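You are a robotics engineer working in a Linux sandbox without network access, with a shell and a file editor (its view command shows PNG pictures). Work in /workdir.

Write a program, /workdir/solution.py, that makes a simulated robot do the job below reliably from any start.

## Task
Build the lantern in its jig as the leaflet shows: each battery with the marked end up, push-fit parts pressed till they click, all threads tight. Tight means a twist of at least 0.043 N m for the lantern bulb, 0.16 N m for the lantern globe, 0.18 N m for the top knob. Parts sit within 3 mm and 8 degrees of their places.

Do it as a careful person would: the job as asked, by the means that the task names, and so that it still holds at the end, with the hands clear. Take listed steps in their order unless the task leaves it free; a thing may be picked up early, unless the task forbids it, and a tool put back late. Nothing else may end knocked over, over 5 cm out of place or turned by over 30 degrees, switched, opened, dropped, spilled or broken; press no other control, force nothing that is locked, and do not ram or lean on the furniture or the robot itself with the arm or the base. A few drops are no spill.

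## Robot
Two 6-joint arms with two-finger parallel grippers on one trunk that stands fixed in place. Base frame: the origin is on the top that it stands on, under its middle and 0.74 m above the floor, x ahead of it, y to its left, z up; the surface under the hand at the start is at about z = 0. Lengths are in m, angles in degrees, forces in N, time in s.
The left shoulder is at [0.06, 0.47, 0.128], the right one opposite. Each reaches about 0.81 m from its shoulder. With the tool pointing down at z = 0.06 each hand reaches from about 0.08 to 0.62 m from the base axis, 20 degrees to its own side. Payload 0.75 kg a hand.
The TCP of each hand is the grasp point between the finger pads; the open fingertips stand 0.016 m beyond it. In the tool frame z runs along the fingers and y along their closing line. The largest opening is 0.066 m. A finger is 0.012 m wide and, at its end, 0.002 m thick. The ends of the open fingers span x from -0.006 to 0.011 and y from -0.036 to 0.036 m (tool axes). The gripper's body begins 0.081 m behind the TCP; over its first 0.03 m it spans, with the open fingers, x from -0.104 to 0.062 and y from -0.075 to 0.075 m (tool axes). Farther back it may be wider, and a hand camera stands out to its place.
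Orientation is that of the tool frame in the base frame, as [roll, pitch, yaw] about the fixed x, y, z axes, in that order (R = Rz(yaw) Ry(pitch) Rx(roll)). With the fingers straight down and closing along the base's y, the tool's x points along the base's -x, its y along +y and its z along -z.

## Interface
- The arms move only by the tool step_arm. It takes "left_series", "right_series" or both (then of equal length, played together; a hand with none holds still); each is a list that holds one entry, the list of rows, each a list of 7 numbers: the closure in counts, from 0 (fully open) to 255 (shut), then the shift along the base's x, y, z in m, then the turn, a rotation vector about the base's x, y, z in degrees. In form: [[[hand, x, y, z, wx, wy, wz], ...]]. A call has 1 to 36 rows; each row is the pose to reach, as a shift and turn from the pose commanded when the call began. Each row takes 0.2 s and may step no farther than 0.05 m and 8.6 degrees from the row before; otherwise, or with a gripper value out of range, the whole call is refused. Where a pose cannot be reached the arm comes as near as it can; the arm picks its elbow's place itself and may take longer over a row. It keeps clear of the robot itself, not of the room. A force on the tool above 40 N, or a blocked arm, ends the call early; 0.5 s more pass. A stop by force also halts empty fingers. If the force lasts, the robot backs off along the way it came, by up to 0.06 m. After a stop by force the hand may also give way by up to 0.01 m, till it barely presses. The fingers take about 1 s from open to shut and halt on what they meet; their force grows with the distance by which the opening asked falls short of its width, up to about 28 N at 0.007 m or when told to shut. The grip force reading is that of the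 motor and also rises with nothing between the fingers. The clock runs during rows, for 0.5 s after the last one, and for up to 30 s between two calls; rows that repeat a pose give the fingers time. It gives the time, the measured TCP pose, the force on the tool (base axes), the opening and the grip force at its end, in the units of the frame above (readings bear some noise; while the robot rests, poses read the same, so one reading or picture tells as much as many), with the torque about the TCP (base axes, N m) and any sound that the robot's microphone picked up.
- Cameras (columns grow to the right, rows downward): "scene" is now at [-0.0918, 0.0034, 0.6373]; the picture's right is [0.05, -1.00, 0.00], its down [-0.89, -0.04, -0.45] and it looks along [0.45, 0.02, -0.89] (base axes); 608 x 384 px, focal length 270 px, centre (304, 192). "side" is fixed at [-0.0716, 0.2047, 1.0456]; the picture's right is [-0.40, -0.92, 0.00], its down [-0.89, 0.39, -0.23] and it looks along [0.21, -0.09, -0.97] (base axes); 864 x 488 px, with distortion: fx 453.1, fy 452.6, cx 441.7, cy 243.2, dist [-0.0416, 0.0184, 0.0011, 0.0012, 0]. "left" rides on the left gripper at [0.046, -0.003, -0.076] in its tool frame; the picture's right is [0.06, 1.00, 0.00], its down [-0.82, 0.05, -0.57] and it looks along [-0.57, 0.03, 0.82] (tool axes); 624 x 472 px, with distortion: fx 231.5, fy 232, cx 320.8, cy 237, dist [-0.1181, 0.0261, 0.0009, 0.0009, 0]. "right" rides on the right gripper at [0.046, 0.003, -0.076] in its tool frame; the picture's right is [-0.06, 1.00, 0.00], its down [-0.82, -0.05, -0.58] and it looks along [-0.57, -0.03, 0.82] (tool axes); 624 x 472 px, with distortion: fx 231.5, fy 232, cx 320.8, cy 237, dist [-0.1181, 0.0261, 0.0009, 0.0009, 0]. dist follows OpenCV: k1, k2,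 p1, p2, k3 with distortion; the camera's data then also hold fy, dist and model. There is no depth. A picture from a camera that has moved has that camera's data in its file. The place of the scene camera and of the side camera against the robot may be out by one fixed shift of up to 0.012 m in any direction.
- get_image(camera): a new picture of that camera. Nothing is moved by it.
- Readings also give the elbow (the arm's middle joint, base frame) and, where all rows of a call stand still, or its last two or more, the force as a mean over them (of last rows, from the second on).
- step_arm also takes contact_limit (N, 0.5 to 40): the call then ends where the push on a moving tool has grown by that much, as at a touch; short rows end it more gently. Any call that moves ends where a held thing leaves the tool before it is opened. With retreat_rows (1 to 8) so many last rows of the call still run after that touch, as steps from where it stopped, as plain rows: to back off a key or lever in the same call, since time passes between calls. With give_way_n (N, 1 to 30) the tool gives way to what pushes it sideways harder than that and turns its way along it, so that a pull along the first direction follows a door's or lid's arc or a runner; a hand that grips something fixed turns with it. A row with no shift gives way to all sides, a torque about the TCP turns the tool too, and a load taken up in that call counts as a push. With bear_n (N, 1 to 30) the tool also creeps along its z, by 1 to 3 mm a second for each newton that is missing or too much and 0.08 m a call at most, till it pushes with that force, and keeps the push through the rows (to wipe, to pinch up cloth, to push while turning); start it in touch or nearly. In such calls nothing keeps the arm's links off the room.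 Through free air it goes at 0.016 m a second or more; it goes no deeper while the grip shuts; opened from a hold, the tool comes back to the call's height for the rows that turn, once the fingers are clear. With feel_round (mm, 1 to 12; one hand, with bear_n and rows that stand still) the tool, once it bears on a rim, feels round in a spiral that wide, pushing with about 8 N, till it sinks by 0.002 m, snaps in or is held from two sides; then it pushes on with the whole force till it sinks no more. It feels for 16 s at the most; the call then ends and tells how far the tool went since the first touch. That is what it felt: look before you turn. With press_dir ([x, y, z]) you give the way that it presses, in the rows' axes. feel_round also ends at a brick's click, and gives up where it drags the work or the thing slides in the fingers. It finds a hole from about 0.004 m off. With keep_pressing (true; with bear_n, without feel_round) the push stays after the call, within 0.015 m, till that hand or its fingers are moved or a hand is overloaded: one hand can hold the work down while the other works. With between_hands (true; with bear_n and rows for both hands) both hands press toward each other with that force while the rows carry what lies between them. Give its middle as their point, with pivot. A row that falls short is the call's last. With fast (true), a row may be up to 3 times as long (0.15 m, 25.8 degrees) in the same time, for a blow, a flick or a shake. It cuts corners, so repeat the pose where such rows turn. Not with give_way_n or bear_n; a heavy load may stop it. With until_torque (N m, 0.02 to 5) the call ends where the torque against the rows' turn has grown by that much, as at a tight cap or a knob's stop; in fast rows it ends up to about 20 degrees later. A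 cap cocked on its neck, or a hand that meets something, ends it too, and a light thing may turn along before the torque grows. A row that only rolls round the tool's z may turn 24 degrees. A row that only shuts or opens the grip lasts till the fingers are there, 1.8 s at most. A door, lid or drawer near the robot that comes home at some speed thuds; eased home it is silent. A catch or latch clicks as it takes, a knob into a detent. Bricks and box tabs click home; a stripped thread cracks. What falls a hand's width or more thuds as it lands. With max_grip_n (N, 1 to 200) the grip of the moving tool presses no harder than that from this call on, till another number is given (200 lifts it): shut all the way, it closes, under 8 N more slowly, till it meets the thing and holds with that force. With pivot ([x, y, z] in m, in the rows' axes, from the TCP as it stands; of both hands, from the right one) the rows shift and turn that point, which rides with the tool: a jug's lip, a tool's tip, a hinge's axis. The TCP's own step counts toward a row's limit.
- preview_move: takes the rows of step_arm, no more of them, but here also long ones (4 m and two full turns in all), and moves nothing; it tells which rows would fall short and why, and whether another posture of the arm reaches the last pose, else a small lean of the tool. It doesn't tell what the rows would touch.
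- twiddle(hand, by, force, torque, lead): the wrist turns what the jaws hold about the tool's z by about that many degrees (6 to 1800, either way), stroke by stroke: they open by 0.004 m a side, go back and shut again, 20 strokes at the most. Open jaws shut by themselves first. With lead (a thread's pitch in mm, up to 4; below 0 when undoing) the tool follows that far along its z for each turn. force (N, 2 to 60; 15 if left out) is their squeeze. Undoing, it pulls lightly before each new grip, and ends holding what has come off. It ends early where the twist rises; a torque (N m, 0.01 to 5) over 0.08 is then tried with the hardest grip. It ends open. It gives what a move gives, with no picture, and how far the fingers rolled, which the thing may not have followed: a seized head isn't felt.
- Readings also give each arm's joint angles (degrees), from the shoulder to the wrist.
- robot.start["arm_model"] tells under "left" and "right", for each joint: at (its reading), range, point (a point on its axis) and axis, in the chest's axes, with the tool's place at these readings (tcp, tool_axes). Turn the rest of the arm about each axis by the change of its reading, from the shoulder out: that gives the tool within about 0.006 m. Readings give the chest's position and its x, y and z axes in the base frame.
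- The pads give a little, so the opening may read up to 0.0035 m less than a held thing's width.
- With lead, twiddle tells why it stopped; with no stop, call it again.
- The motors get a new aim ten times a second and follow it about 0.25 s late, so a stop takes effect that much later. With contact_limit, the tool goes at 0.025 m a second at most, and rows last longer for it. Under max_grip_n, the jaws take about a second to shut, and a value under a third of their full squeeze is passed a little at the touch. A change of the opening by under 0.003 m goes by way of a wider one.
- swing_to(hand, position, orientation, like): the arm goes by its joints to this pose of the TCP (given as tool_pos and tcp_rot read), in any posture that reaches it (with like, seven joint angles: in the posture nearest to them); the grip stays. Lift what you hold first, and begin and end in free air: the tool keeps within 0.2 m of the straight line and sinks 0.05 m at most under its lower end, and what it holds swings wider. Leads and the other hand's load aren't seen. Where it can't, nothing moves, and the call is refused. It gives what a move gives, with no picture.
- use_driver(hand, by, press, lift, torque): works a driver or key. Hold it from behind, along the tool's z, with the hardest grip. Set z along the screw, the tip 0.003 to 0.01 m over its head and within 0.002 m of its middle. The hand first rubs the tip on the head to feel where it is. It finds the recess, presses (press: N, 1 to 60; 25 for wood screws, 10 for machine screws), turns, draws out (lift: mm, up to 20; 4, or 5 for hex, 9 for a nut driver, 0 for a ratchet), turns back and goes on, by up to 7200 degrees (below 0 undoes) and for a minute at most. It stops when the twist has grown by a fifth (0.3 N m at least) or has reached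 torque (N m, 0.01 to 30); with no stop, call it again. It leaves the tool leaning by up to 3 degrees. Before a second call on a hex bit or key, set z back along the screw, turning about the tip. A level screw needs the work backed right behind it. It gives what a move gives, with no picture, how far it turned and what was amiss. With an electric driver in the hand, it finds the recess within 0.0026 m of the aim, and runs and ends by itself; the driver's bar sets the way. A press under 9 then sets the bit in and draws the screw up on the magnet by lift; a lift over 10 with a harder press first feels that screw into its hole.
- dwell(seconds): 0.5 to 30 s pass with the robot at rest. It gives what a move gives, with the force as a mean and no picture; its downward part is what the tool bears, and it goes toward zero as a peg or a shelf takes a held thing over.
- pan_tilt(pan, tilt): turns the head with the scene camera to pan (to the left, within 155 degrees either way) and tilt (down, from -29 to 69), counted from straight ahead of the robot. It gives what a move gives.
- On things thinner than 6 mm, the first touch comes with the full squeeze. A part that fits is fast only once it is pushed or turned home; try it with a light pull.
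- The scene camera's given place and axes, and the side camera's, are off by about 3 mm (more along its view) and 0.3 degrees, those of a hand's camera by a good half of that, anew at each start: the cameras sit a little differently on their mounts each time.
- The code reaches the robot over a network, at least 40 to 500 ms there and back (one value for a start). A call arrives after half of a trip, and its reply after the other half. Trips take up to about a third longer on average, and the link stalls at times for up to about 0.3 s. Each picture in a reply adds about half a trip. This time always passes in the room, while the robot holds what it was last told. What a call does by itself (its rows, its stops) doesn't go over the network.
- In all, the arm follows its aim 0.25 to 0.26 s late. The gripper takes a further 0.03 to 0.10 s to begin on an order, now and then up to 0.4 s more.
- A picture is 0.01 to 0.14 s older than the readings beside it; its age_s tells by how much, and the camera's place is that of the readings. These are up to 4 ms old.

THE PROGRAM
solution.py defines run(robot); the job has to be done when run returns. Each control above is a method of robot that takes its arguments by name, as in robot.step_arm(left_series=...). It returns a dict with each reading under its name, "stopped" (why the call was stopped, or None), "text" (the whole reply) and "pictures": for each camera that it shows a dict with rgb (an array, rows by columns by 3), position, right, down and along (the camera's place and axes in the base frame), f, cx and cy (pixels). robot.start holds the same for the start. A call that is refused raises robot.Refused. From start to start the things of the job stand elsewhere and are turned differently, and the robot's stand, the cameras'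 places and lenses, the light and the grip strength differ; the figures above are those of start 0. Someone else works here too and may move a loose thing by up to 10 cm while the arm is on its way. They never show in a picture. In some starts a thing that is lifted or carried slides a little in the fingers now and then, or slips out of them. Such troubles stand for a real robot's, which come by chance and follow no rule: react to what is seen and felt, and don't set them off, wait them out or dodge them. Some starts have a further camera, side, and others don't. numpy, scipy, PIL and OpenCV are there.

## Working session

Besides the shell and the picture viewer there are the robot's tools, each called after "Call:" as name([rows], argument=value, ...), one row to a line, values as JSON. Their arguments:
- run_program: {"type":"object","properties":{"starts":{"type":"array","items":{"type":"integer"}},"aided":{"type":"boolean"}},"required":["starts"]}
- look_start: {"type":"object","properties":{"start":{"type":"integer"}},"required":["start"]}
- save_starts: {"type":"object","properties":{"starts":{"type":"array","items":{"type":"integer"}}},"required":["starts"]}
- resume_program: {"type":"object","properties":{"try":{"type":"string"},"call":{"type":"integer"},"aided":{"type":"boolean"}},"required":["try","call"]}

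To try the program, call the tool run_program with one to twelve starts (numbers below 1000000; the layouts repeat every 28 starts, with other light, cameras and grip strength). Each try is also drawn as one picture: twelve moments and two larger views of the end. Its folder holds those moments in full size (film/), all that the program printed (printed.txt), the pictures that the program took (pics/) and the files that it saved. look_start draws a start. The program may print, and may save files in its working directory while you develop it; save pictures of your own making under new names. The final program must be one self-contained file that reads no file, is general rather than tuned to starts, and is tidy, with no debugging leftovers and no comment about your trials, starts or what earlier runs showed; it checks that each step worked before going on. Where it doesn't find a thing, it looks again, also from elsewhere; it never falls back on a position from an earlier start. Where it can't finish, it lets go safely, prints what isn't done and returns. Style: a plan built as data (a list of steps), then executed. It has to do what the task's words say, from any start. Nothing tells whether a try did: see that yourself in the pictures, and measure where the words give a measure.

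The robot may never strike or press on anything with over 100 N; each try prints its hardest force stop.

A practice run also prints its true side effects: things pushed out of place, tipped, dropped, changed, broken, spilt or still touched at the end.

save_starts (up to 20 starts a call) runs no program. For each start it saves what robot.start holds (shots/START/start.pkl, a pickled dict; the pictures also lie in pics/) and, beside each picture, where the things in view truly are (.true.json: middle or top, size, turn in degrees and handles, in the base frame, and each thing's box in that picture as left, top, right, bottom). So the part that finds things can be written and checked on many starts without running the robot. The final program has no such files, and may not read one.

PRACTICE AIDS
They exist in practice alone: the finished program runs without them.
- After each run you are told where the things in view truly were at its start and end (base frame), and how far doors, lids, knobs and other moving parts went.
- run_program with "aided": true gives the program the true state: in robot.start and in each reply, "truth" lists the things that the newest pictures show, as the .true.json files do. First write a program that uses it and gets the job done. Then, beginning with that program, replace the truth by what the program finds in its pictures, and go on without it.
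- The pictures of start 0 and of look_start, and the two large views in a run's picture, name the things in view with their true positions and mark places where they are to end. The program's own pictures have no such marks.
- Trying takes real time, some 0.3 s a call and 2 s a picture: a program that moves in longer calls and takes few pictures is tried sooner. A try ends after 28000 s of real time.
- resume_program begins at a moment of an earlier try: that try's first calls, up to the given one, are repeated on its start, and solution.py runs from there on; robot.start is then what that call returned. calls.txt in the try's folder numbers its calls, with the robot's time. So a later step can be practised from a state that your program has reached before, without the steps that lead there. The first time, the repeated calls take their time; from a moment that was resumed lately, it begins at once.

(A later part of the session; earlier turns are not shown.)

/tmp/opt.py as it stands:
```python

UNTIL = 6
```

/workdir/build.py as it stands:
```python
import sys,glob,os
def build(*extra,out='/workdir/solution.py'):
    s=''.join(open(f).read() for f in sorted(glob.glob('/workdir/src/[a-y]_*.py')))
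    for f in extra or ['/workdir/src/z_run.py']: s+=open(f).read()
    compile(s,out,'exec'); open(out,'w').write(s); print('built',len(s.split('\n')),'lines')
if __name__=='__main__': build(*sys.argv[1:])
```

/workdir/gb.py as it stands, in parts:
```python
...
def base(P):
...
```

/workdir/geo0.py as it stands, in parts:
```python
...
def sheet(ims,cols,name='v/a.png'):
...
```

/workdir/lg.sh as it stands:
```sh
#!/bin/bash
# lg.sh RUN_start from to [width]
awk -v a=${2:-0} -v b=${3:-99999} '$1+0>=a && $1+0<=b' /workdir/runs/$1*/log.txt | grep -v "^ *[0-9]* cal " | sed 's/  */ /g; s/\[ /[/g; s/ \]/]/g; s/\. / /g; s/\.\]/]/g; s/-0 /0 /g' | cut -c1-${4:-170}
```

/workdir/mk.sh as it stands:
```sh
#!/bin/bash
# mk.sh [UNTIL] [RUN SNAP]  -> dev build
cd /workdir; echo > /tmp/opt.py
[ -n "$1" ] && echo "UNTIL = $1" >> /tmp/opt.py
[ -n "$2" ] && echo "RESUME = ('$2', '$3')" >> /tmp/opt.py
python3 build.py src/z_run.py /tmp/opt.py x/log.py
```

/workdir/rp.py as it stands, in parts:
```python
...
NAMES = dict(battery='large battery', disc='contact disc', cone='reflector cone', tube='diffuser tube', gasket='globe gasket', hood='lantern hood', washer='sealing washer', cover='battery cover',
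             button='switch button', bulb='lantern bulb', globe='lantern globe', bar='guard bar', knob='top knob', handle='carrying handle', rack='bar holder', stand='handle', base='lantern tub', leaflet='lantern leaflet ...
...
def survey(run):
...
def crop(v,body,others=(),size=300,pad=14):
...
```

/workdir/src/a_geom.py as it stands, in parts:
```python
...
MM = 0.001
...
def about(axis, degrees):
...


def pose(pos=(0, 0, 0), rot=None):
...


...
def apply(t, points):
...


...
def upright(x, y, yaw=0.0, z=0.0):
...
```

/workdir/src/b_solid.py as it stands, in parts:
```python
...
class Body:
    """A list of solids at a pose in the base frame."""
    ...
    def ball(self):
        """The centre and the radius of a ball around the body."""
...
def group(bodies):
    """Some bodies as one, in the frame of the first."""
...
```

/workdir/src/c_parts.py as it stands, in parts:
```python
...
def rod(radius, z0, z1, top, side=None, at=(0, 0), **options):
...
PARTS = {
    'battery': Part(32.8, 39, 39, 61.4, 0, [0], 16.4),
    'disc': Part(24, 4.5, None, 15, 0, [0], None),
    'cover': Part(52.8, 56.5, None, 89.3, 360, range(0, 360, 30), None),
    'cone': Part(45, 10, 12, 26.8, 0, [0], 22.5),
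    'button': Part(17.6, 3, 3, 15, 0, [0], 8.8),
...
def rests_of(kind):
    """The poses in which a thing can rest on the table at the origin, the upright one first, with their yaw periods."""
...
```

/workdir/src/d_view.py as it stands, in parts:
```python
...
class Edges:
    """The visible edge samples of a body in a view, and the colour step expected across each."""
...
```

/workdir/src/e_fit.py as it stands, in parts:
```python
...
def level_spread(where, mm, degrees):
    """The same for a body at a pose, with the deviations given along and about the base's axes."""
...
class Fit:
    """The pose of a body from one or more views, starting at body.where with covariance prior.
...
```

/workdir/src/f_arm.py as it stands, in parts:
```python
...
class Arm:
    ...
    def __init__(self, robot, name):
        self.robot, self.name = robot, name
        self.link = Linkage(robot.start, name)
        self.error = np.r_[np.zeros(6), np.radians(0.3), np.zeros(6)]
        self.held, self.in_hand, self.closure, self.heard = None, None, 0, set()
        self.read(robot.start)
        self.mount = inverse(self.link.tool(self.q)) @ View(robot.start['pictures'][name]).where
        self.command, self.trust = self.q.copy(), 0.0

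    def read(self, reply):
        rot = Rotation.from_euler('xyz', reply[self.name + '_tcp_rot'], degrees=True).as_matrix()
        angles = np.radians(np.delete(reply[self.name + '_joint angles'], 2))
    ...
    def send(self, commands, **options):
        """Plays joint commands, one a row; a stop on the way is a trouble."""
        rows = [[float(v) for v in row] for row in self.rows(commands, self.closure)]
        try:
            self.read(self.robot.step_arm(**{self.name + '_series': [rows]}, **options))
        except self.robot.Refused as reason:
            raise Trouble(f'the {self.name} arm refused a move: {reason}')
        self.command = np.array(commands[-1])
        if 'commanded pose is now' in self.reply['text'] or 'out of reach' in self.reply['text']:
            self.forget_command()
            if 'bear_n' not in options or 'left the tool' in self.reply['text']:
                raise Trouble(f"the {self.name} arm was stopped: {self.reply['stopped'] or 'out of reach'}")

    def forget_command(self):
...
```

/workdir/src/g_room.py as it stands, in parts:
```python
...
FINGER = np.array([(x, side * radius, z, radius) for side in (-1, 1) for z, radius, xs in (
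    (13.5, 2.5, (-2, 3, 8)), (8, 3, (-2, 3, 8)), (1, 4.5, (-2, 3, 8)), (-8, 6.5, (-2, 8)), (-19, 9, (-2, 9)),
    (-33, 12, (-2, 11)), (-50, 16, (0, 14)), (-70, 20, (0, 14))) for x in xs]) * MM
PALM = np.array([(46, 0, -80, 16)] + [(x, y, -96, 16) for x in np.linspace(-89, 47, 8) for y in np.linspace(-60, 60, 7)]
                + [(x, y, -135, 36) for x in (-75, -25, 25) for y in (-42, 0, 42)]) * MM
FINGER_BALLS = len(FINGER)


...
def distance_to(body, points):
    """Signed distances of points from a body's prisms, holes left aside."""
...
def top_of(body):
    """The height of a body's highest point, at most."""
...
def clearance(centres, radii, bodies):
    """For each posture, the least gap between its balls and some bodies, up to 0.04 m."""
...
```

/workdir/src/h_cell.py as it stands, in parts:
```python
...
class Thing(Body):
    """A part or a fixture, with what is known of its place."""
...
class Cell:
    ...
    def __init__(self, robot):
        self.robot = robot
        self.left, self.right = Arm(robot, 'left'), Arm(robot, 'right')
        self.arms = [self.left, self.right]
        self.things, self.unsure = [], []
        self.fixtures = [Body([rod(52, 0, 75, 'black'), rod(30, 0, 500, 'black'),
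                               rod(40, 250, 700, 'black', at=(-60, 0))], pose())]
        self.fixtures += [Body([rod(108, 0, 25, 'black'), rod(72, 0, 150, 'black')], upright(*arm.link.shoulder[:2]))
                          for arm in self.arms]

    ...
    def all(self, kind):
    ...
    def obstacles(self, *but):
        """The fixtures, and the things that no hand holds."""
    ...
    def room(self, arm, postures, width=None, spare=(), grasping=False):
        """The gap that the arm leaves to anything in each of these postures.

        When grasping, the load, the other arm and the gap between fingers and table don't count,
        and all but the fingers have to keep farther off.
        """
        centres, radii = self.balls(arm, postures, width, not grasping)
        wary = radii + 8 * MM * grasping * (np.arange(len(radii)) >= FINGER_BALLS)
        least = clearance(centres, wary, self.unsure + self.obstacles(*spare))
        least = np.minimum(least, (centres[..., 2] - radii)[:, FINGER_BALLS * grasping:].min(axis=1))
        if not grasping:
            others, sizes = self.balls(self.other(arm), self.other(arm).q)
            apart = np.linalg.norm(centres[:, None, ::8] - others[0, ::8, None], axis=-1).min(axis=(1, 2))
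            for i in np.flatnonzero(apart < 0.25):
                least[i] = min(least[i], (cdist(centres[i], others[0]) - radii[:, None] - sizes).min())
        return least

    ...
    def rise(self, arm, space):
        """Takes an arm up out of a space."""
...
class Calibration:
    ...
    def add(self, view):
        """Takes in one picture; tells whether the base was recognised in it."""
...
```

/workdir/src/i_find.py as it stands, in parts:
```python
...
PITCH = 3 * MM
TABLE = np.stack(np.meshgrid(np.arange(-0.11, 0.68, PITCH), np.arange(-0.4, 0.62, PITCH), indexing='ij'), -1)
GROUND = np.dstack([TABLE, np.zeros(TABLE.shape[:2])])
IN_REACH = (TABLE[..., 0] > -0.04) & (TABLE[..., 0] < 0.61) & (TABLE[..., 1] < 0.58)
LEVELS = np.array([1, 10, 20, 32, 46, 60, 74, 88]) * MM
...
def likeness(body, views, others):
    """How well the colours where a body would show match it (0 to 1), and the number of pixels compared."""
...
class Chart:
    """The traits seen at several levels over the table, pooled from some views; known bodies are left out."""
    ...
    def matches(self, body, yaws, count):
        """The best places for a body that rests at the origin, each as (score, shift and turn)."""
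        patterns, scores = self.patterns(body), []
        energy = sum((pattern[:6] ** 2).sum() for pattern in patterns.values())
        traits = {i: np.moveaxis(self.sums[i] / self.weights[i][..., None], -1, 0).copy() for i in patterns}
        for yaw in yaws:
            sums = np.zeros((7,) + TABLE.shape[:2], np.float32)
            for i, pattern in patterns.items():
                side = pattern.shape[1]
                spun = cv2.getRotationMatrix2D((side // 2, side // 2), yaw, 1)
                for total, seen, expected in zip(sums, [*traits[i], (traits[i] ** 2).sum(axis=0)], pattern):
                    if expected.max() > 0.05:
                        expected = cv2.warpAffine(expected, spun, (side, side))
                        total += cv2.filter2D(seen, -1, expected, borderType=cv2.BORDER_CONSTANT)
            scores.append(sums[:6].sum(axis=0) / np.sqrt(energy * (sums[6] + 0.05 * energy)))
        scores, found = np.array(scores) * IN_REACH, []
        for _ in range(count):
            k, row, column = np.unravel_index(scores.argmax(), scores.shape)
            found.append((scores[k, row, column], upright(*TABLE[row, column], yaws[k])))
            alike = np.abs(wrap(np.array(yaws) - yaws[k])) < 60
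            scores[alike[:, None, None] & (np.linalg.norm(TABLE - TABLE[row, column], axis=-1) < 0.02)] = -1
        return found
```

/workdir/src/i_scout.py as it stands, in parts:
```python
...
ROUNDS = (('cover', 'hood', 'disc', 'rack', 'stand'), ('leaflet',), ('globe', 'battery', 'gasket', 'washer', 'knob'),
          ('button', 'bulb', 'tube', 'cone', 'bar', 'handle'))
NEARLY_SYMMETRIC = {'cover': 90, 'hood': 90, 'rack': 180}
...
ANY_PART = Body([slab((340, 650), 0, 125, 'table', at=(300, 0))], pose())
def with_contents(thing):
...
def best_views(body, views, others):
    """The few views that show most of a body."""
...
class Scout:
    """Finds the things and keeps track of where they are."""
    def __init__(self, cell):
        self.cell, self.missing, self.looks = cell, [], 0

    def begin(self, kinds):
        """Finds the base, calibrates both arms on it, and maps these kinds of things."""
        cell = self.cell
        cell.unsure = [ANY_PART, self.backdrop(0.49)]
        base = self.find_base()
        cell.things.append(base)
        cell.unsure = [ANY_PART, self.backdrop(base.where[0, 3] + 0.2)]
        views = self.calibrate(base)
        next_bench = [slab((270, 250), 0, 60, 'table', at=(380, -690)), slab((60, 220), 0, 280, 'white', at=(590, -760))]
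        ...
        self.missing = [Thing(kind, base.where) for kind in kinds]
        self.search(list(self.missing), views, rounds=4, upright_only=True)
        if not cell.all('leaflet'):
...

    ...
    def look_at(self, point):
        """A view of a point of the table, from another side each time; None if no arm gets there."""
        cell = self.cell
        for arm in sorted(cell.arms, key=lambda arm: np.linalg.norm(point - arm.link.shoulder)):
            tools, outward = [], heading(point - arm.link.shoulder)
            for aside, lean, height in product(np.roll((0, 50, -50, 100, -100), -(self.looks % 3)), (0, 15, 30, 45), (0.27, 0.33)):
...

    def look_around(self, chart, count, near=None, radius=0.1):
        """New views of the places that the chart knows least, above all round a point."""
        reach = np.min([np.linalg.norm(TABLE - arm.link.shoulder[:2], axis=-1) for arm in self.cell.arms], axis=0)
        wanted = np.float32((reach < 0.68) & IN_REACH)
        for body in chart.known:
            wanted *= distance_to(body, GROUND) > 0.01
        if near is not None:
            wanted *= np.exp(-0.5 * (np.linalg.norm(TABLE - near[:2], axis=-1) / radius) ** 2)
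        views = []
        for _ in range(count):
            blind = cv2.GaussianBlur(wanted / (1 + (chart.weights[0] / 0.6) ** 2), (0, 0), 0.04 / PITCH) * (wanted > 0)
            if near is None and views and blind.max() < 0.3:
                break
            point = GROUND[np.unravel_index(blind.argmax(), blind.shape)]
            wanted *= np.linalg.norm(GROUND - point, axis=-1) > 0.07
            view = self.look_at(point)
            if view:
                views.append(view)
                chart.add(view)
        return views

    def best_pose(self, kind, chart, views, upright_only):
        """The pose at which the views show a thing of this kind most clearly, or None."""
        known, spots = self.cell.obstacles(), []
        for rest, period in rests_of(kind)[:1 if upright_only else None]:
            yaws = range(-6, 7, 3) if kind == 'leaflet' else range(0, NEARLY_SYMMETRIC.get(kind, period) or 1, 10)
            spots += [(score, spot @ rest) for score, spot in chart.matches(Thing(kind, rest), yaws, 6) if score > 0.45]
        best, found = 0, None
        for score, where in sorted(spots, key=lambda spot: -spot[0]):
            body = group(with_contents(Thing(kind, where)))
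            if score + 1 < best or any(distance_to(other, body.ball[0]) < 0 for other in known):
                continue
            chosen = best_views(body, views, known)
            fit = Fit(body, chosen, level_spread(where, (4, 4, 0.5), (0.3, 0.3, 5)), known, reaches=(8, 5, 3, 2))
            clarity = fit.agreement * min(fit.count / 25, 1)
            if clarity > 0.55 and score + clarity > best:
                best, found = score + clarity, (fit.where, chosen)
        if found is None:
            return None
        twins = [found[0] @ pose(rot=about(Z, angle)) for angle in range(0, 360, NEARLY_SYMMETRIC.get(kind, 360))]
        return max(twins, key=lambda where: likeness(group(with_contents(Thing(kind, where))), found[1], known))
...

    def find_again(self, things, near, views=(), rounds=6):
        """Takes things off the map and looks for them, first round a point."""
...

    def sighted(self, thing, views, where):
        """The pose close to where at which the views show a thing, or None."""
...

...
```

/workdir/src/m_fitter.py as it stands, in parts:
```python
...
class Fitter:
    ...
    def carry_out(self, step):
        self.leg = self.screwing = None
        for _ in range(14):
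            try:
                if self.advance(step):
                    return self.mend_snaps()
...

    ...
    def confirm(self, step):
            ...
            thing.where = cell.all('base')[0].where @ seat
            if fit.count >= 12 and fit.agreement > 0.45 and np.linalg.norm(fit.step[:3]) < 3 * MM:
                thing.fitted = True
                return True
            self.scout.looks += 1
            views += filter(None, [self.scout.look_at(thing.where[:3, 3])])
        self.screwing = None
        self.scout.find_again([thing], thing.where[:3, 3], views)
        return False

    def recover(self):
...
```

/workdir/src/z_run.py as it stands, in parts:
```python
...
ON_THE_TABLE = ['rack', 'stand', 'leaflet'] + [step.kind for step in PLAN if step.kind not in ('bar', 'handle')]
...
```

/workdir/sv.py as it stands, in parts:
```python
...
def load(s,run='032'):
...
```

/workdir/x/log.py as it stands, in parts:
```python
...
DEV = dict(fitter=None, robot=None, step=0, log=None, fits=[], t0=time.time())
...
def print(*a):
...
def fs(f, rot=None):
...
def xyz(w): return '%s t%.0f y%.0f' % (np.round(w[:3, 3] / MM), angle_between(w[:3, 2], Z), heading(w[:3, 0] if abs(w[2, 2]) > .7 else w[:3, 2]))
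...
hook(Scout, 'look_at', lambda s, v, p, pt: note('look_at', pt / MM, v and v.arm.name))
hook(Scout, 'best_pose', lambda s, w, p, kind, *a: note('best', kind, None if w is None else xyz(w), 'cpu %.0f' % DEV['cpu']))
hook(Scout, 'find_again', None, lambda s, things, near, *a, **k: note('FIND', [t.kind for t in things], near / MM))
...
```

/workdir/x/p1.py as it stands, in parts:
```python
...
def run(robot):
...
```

```bash
cd /workdir; ./lg.sh 034_start2 0 75 110 | head -60; cat > t.py <<'E'
from rp import *
F,views=survey('034_start2')
ch=Chart(views[:len(views)],F.cell.fixtures+F.cell.all('base'))
im=np.clip(ch.weights[0]/3*255,0,255).astype(np.uint8); im=cv2.applyColorMap(im,cv2.COLORMAP_JET)
tr=(ch.sums[0]/ch.weights[0][...,None])
col=np.array([[0,0,0],[255,255,255],[0,200,255],[0,0,255],[255,0,0],[0,120,0]],float)
im2=np.clip(np.array([150,190,150])*(1-np.clip(tr.sum(-1,keepdims=True),0,1))+tr@col,0,255).astype(np.uint8)
sheet([cv2.resize(i[::-1,::-1],None,fx=2,fy=2) for i in (im,im2)],2)
print([(t['name'],t['centre']) for t in DEV['robot'].truth if 'tube' in t['name']])
E
python3 t.py
```

```text
 35 errors (array([-0.9, 0.2, -0.4, 2.8, 1 , -2 , 0.1]), array([1.2, 0.4, -0.2])) (array([0.5, 0.5, -0.2, -2.2
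 37 look_at [52 -262 0] right
 40 look_at [523 500 0] left
 42 look_at [259 509 0] left
 45 look_at [532 -244 0] right
 48 look_at [22 278 0] left
 51 look_at [313 -253 0] right
 54 look_at [1 101 0] left
 54 best rack [387 -95 0] t0 y-10 cpu 2
 54 best stand [483 -52 -0] t0 y10 cpu 2
 54 best disc [224 451 0] t0 y5 cpu 0
 54 best cover [358 265 -1] t0 y7 cpu 2
 54 best hood [367 436 -0] t0 y14 cpu 1
 54 best leaflet [530 95 -0] t26 y1 cpu 1
 54 best battery [250 -46 -0] t0 y11 cpu 1
 54 best battery [496 391 -0] t0 y5 cpu 1
 54 best battery [469 39 -0] t0 y6 cpu 0
 54 best battery [242 323 -0] t0 y3 cpu 0
 54 best gasket [183 216 -0] t0 y0 cpu 0
 54 best globe [90 -44 -0] t0 y-4 cpu 0
 54 best washer [186 -256 0] t0 y-8 cpu 0
 54 best knob [289 -191 0] t0 y0 cpu 0
 54 best cone [478 -189 0] t0 y-2 cpu 1
 54 best button [221 42 -0] t0 y0 cpu 0
 54 best bulb [168 147 0] t0 y0 cpu 0
 54 best tube None cpu 1
 56 look_at [574 188 0] left
 59 look_at [568 -94 0] right
 59 best tube None cpu 1
 62 look_at [574 191 0] left
 64 look_at [571 74 0] left
 67 look_at [571 -76 0] right
 67 best tube None cpu 1
 70 look_at [574 176 0] left
 73 look_at [571 -67 0] rightTraceback (most recent call last):
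  File "/workdir/t.py", line 9, in <module>
    print([(t['name'],t['centre']) for t in DEV['robot'].truth if 'tube' in t['name']])
                                            ^^^^^^^^^^^^^^^^^^
TypeError: 'NoneType' object is not iterable
```

View /workdir/v/a.png

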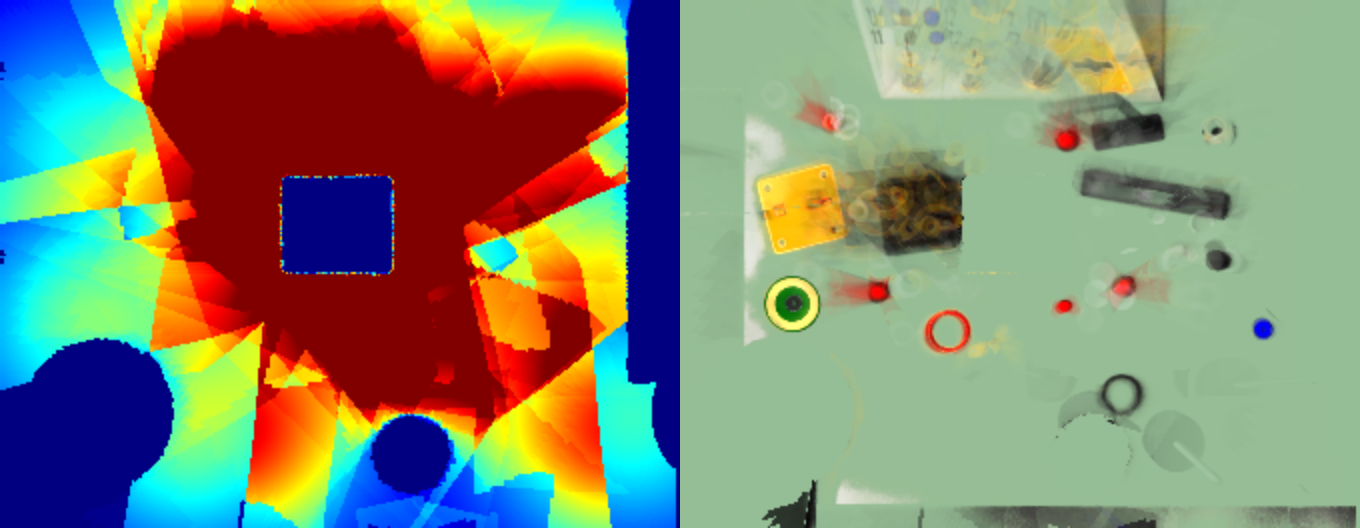

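```bash
cd /workdir; cat > t.py <<'E'
from rp import *
def truth(s):
    d=json.load(open(f'shots/{s%28}/pics/000_scene.true.json'))['things']; return d
F,views=survey('034_start2')
print([(t['name'],t['centre']) for t in truth(2) if 'tube' in t['name']])
known=F.cell.obstacles()
ch=Chart(views[:23],known)
for sc,sp in ch.matches(Thing('tube',pose()),[0],14):
    body=Thing('tube',sp); chosen=best_views(body,views[:23],known)
    fit=Fit(body,chosen,level_spread(sp,(4,4,.5),(.3,.3,5)),known,reaches=(8,5,3,2))
    print('%.2f'%sc,xyz(sp),fs(fit),np.round(fit.agreements,2))
c=[t['centre'] for t in truth(2) if 'tube' in t['name']][0]
col=np.array([[0,0,0],[255,255,255],[0,200,255],[0,0,255],[255,0,0],[0,120,0]],float); ims=[]
r,k=np.unravel_index(np.linalg.norm(TABLE-c[:2],axis=-1).argmin(),TABLE.shape[:2])
for i in range(6):
    tr=(ch.sums[i]/ch.weights[i][...,None])[r-20:r+21,k-20:k+21]
    ims.append(cv2.resize(np.clip(np.array([150,190,150])*(1-np.clip(tr.sum(-1,keepdims=True),0,1))+tr@col,0,255).astype(np.uint8)[::-1,::-1],(200,200)))
b=Thing('tube',upright(*c[:2]))
for v in sorted(views,key=lambda v:-len(Edges(v,b,known))/np.linalg.norm(v.eye-c))[:6]: ims.append(crop(v,b,known,200,22)[0])
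sheet(ims,6)
E
python3 t.py
```

```text
[('diffuser tube', [0.307, -0.127, 0.024])]
0.69 [481. 503.   0.] t0 y0 [-3.8  0.2 -0.4][ 0.  -0.1  0. ] a0.04/300 [0.1 0.  0.1]
0.69 [457. 482.   0.] t0 y0 [-5.  -3.3 -0.5][ 0.1 -0.   0. ] a0.05/287 [0.  0.1 0. ]
0.69 [436. 503.   0.] t0 y0 [-3.   1.4  0.1][ 0.   0.1 -0. ] a0.08/295 [0.1 0.  0.1]
0.68 [184. 509.   0.] t0 y0 [-2.4 -2.8  0.4][ 0. -0.  0.] a0.09/295 [0.1 0.  0.2]
0.65 [301. 506.   0.] t0 y0 [4.3 1.2 0.9][ 0.1  0.  -0.1] a0.14/310 [0.1 0.2 0.1]
0.64 [460. 503.   0.] t0 y0 [-2.3 -2.6 -0.1][ 0. -0. -0.] a0.01/304 [0. 0. 0.]
0.64 [ 304. -130.    0.] t0 y0 [0.4 0.3 0. ][ 0.1  0.2 -1.5] a0.73/204 [0.7 0.8 0.7]
0.63 [478. 482.   0.] t0 y0 [4.8 7.4 0.1][-0.1  0.   0. ] a0.04/306 [0.  0.  0.1]
0.63 [322. 506.   0.] t0 y0 [-8.  -0.7  0. ][ 0.  0. -0.] a0.15/294 [0.2 0.1 0.1]
0.62 [ 607. -112.    0.] t0 y0 [ 0.5 -0.1  0. ][0. 0. 0.] a0.01/103 [0. 0. 0.]
0.62 [436. 482.   0.] t0 y0 [ 0.2 -0.8  0.1][ 0.  0. -0.] a0.07/290 [0.  0.  0.1]
0.60 [589. 305.   0.] t0 y0 [ 0.7 -2.1  0.2][ 0.2  0.  -0. ] a0.15/130 [0.1 0.2 0.3]
0.58 [280. 509.   0.] t0 y0 [ 0.1 -1.1  0.5][ 0.2  0.1 -0.1] a0.08/309 [0.1 0.1 0.1]
0.58 [568. 308.   0.] t0 y0 [ 2.9 -3.4  0. ][ 0.2  0.  -0. ] a0.14/152 [0.1 0.1 0.2]
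```

View /workdir/v/a.png

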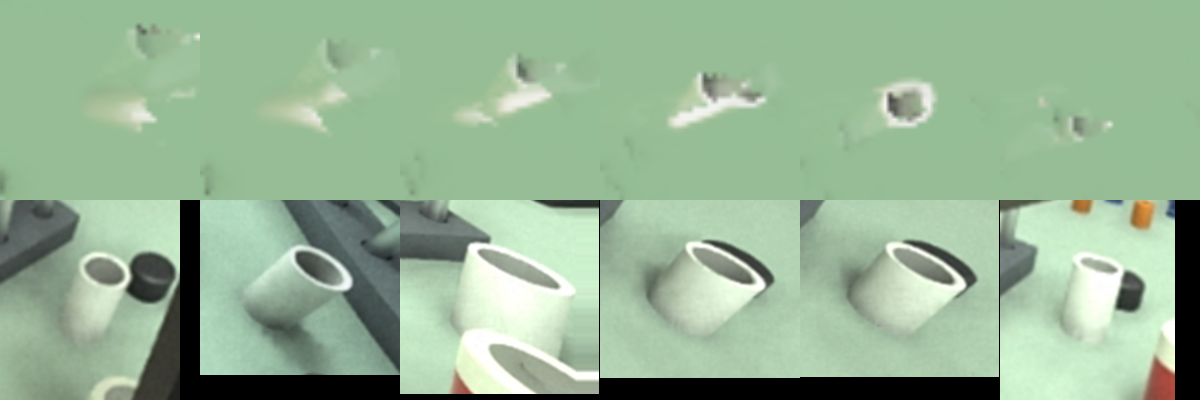

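```bash
cd /workdir; cat > t.py <<'E'
from rp import *
F,views=survey('034_start1')
known=F.cell.fixtures+F.cell.all('base'); views=views[:24]
ch=Chart(views,known); ims=[]
for sc,sp in ch.matches(Thing('rack',pose()),range(0,180,10),3):
  for a in (0,180):
    w=sp@pose(rot=about(Z,a))
    for name,body in (('with',group(with_contents(Thing('rack',w)))),('bare',Thing('rack',w))):
      chosen=best_views(body,views,known)
      fit=Fit(body,chosen,level_spread(sp,(4,4,.5),(.3,.3,5)),known,reaches=(8,5,3,2))
      print('%.2f'%sc,name,xyz(w),fs(fit),np.round(fit.agreements,2),'like %.2f'%likeness(Body(body.solids,fit.where),chosen,known)[0])
      if len(ims)<6 and name=='with': ims+=[crop(v,Body(body.solids,fit.where),known,380)[1] for v in chosen]
sheet(ims,3)
print([(t['name'],t['centre'],t['yaw']) for t in json.load(open(f'shots/1/pics/000_scene.true.json'))['things'] if 'bar' in t['name']])
E
python3 t.py
```

```text
0.85 with [364. -94.   0.] t0 y10 [-1.6  2.9  0.5][ 0.1 -0.2 -4. ] a0.78/814 [0.8 0.8 0.8] like 0.91
0.85 bare [364. -94.   0.] t0 y10 [-1.6  1.2  0.4][ 0.1 -0.2 -3.8] a0.62/475 [0.3 0.8 0.8] like 0.80
0.85 with [364. -94.   0.] t0 y-170 [-1.8  3.3  0.6][ 0.3 -0.1 -4. ] a0.65/821 [0.7 0.7 0.6] like 0.88
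0.85 bare [364. -94.   0.] t0 y-170 [-1.5  1.5  0.3][ 0.3 -0.1 -3.7] a0.55/475 [0.3 0.6 0.7] like 0.79
0.82 with [361. -73.   0.] t0 y10 [-0.5  2.2  0.5][-0.3  0.1 -2.2] a0.23/789 [0.2 0.3 0.1] like 0.79
0.82 bare [361. -73.   0.] t0 y10 [ 2.3 -0.5  0.2][ 0.1  0.1 -0.5] a0.15/461 [0.1 0.2 0.2] like 0.73
0.82 with [361. -73.   0.] t0 y-170 [-0.8 -1.5  0.5][-0.2 -0.  -1.2] a0.20/793 [0.1 0.2 0.3] like 0.79
0.82 bare [361. -73.   0.] t0 y-170 [2.3 1.  0.1][-0.1 -0.  -0.8] a0.14/460 [0.1 0.2 0.1] like 0.73
0.82 with [ 364. -115.    0.] t0 y10 [-0.4  4.6  0.1][ 1.3  0.2 -1.7] a0.24/775 [0.3 0.3 0.1] like 0.70
0.82 bare [ 364. -115.    0.] t0 y10 [ 3.3  3.8 -0.2][ 1.   0.2 -2.1] a0.19/474 [0.1 0.3 0.2] like 0.75
0.82 with [ 364. -115.    0.] t0 y-170 [-0.1  4.6  0.3][ 1.2  0.8 -2.5] a0.28/812 [0.3 0.3 0.2] like 0.79
0.82 bare [ 364. -115.    0.] t0 y-170 [ 2.2  4.1 -0.1][ 0.8  0.1 -2.4] a0.19/470 [0.1 0.3 0.2] like 0.76
[('guard bar', [0.356, -0.045, 0.058], -84.0), ('guard bar', [0.36, -0.09, 0.058], -84.0)]
```

View /workdir/v/a.png

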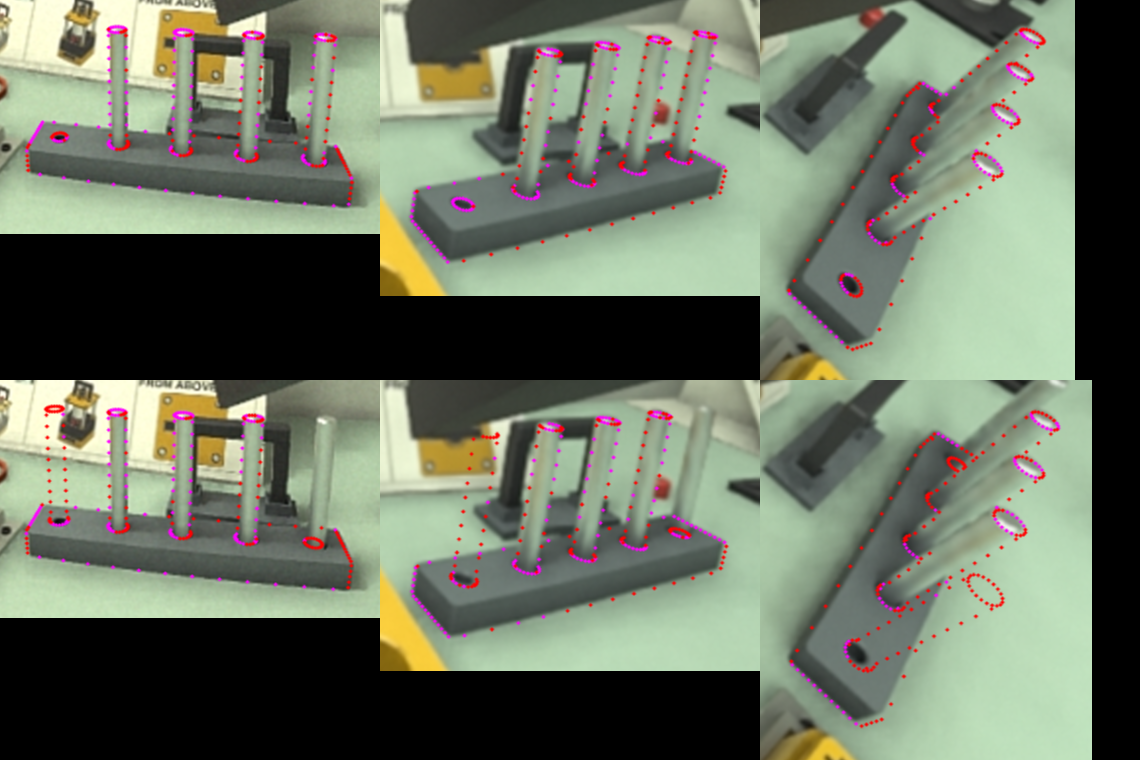

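```bash
cd /workdir; python3 - <<'E'
import re
def sub(f,a,b,n=1):
    s=open('src/'+f).read(); assert s.count(a)>=1,(f,a); open('src/'+f,'w').write(s.replace(a,b) if n==0 else s.replace(a,b,n))
# guard
sub('g_room.py',"FINGER_BALLS = len(FINGER)\n","""FINGER_BALLS, HAND_BALLS = len(FINGER), len(FINGER) + len(PALM)
# The robot's own guard keeps the fingers this much farther from the arm's foot than the rest of the hand.
GUARD = 20 * MM * (np.arange(HAND_BALLS) < FINGER_BALLS)
""")
sub('h_cell.py',"""        self.fixtures += [Body([rod(108, 0, 25, 'black'), rod(72, 0, 150, 'black')], upright(*arm.link.shoulder[:2]))
                          for arm in self.arms]""","""        self.fixtures += [Body([rod(108, 0, 25, 'black'), rod(85, 0, 72, 'black'), rod(58, 0, 160, 'black')],
                               upright(*arm.link.shoulder[:2])) for arm in self.arms]""")
sub('h_cell.py',"""        if not grasping:
            others, sizes""","""        least = np.minimum(least, clearance(centres[:, :HAND_BALLS], radii[:HAND_BALLS] + GUARD + arm.wariness, [arm.foot]))
        if not grasping:
            others, sizes""")
sub('f_arm.py',"""        self.command, self.trust = self.q.copy(), 0.0

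    def read""","""        self.command, self.trust = self.q.copy(), 0.0
        self.foot, self.wariness = Body([rod(94, 0, 73, 'black')], upright(*self.link.shoulder[:2])), 0.0

    def read""")
sub('f_arm.py',"""            self.forget_command()
            if 'bear_n' not""","""            self.forget_command()
            self.wariness += 5 * MM * ("robot's body" in self.reply['text'])
            if 'bear_n' not""")
sub('m_fitter.py',"""        self.leg = self.screwing = None
        for _ in range(14):""","""        self.leg = self.screwing = None
        for arm in self.cell.arms:
            arm.wariness = 0.0
        for _ in range(14):""")
# finder
sub('i_find.py',"(TABLE[..., 0] < 0.61)","(TABLE[..., 0] < 0.64)")
sub('i_find.py',"axis=-1) < 0.02)] = -1","axis=-1) < 0.013)] = -1")
s=open('src/i_scout.py').read()
a=s.index("    def look_around"); b=s.index("    def sighted")
s=s[:a]+'''    def look_around(self, chart, count, near=None, radius=0.1):
        """New views of the places that the chart knows least, above all round a point."""
        reach = np.min([np.linalg.norm(TABLE - arm.link.shoulder[:2], axis=-1) for arm in self.cell.arms], axis=0)
        wanted = np.float32((reach < 0.68) & IN_REACH)
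        for body in chart.known:
            for height in np.arange(0, top_of(body), 0.07):
                wanted *= distance_to(body, GROUND + height * Z) > 0.015
        if near is not None:
            wanted *= np.exp(-0.5 * (np.linalg.norm(TABLE - near[:2], axis=-1) / radius) ** 2)
        views = []
        for _ in range(count):
            blind = cv2.GaussianBlur(wanted / (1 + (chart.weights[0] / 0.8) ** 2), (0, 0), 0.04 / PITCH) * (wanted > 0)
            for point in self.visited:
                blind[np.linalg.norm(GROUND - point, axis=-1) < 0.07] *= 0.1
            if near is None and views and blind.max() < 0.3:
                break
            view = self.look_at(GROUND[np.unravel_index(blind.argmax(), blind.shape)])
            if view:
                views.append(view)
                chart.add(view)
        return views

    def look_closer(self, count):
        """New views of the places that were most like something missing."""
        views = []
        for _, point in sorted(self.hints, key=lambda hint: -hint[0]):
            if len(views) < count and all(np.linalg.norm(point - seen) > 0.04 for seen in self.visited):
                views += filter(None, [self.look_at(point)])
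        return views

    def examine(self, kind, where, views):
        """How clearly the views show a thing near a pose (0 to 1), and its pose."""
        known = self.cell.obstacles()
        chosen = best_views(group(with_contents(Thing(kind, where))), views, known)
        for _ in range(2):
            body = group(with_contents(Thing(kind, where)))
            fit = Fit(body, chosen, level_spread(where, (5, 5, 0.4), (0.3, 0.3, 5)), known, reaches=(9, 6, 4, 2.5, 2))
            twins = [fit.where @ pose(rot=about(Z, angle)) for angle in range(0, 360, NEARLY_SYMMETRIC.get(kind, 360))]
            if fit.agreement < 0.2:
                break
            where = max(twins, key=lambda twin: likeness(Body(body.solids, twin), chosen, known))
            if fit.agreement > 0.8 and where is twins[0]:
                break
        return fit.agreement * min(fit.count / 25, 1), where

    def best_pose(self, kind, chart, views, upright_only):
        """The pose at which the views show a thing of this kind most clearly, or None."""
        known, spots, tried = self.cell.obstacles(), [], []
        for rest, period in rests_of(kind)[:1 if upright_only else None]:
            yaws = range(-6, 7, 3) if kind == 'leaflet' else range(0, NEARLY_SYMMETRIC.get(kind, period) or 1, 10)
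            spots += [(score, spot @ rest) for score, spot in chart.matches(Thing(kind, rest), yaws, 16) if score > 0.45]
        best, found = 0, None
        for score, where in sorted(spots, key=lambda spot: -spot[0]):
            middle = Thing(kind, where).ball[0]
            if score + 0.9 > best and all(distance_to(other, middle) > 0 for other in known):
                clarity, where = self.examine(kind, where, views)
                tried.append((score + clarity, middle * (1, 1, 0)))
                if clarity > 0.55 and score + clarity > best:
                    best, found = score + clarity, where
        self.hints += tried * (found is None)
        return found

    def search(self, things, views, rounds, near=None):
        """Puts missing things back on the map, with more views while any of them is not found."""
        cell = self.cell
        for attempt in range(rounds):
            self.hints = []
            for kinds in ROUNDS:
                wanted = [thing for thing in things if thing.kind in kinds and thing in self.missing]
                chart = Chart(views, cell.obstacles()) if wanted else None
                for thing in wanted:
                    where = self.best_pose(thing.kind, chart, views, upright_only=near is None and not attempt)
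                    if where is not None:
                        thing.where = where
                        self.missing.remove(thing)
                        cell.things += with_contents(thing)
            if attempt == rounds - 1 or not any(thing in self.missing for thing in things):
                return
            self.looks += 1
            views = views + self.look_closer(1 + attempt // 2)
            views += self.look_around(Chart(views, cell.obstacles()), 2 + attempt // 2, near, 0.07 * (1 + attempt))

    def find_again(self, things, near, views=(), rounds=6):
        """Takes things off the map and looks for them, first round a point."""
        cell = self.cell
        for arm in cell.arms:
            cell.rise(arm, ANY_PART)
        for thing in things:
            if thing in cell.things:
                cell.things.remove(thing)
                self.missing.append(thing)
        cell.unsure, self.visited = [ANY_PART], []
        try:
            views = list(views) + self.look_around(Chart(views, cell.obstacles()), 2, near, 0.06)
            self.search(things, views, rounds, near)
        finally:
            cell.unsure = []

'''+s[b:]
s=s.replace("self.cell, self.missing, self.looks = cell, [], 0","self.cell, self.missing, self.looks, self.visited, self.hints = cell, [], 0, [], []")
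s=s.replace("rounds=4, upright_only=True)","rounds=6)")
s=s.replace('''None if no arm gets there."""
        cell = self.cell
''','''None if no arm gets there."""
        cell = self.cell
        self.visited.append(point)
''')
open('src/i_scout.py','w').write(s)
# confirm
sub('m_fitter.py',"""            if fit.count >= 12 and fit.agreement > 0.45 and np.linalg.norm(fit.step[:3]) < 3 * MM:
                thing.fitted = True
                return True
            self.scout.looks += 1
            views += filter(None, [self.scout.look_at(thing.where[:3, 3])])
        self.screwing = None
        self.scout.find_again([thing], thing.where[:3, 3], views)
        return False
""","""            if fit.count >= 12 and fit.agreement > 0.45 and np.linalg.norm(fit.step[:3] / MM / (3.5, 3.5, 5)) < 1:
                thing.fitted = True
                return True
            self.scout.looks += 1
            views += filter(None, [self.scout.look_at(thing.where[:3, 3])])
        self.screwing = None
        self.scout.find_again([thing], thing.where[:3, 3], views, rounds=3)
        if thing in self.scout.missing:
            print(f'{step.kind}: let go in its seat and not seen anywhere else')
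            self.scout.missing.remove(thing)
            cell.things.append(thing)
            thing.fitted = True
        return thing.fitted
""")
E
cat > t3.py <<'E'
# finder benchmark on stored surveys
from rp import *
def bench(run):
    s=int(run.split('start')[1])%28
    F,views=survey(run); cell=F.cell; base=cell.all('base')[0]; cell.things=[base]
    for a in cell.arms: a.foot,a.wariness=Body([rod(94,0,73,'black')],upright(*a.link.shoulder[:2])),0
    cell.fixtures=cell.fixtures[:4]
    sc=Scout(cell); sc.missing=[Thing(k,base.where) for k in ON_THE_TABLE]; t0=time.process_time()
    sc.look_closer=lambda n:[]; sc.look_around=lambda *a:[]
    DEV['log']=open('/dev/null','w')
    sc.search(list(sc.missing),views,2)
    T=json.load(open(f'shots/{s}/pics/000_scene.true.json'))['things']; out=[]
    for t in T:
        k=[k for k,v in NAMES.items() if v==t['name']][0]
        d=min([np.linalg.norm(apply(x.where,Z*PARTS[k].top*MM/2)[:2]-t['centre'][:2])/MM for x in cell.all(k)],default=999)
        if d>13: out.append((k,int(d)))
    print(run,len(views),'missing',[t.kind for t in sc.missing],'off',out,'cpu %.0f'%(time.process_time()-t0),flush=True)
for r in sys.argv[1:]: bench(r)
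E
export OMP_NUM_THREADS=1; (python3 t3.py 034_start1 034_start2 & python3 t3.py 034_start3 034_start4; wait)
```

```text
Traceback (most recent call last):
  File "/workdir/t3.py", line 18, in <module>
    for r in sys.argv[1:]: bench(r)
                           ~~~~~^^^
  File "/workdir/t3.py", line 11, in bench
    sc.search(list(sc.missing),views,2)
    ~~~~~~~~~^^^^^^^^^^^^^^^^^^^^^^^^^^
  File "/workdir/src/i_scout.py", line 179, in search
    where = self.best_pose(thing.kind, chart, views, upright_only=near is None and not attempt)
  File "log", line 52, in g
TypeError: <lambda>() got an unexpected keyword argument 'upright_only'
Traceback (most recent call last):
  File "/workdir/t3.py", line 18, in <module>
    for r in sys.argv[1:]: bench(r)
                           ~~~~~^^^
  File "/workdir/t3.py", line 11, in bench
    sc.search(list(sc.missing),views,2)
    ~~~~~~~~~^^^^^^^^^^^^^^^^^^^^^^^^^^
  File "/workdir/src/i_scout.py", line 179, in search
    where = self.best_pose(thing.kind, chart, views, upright_only=near is None and not attempt)
  File "log", line 52, in g
TypeError: <lambda>() got an unexpected keyword argument 'upright_only'
```

```bash
cd /workdir; sed -i "s/lambda s, w, p, kind, \*a: note('best'/lambda s, w, p, kind, *a, **k: note('best'/" x/log.py; export OMP_NUM_THREADS=1; (python3 t3.py 034_start1 034_start2 & python3 t3.py 034_start3 034_start4; wait)
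```

```text
034_start3 23 missing [] off [] cpu 35
034_start1 32 missing [] off [] cpu 40
034_start2 32 missing [] off [] cpu 42
034_start4 28 missing [] off [] cpu 49
```

```bash
cd /workdir; ./mk.sh
```

```text
built 2274 lines
```

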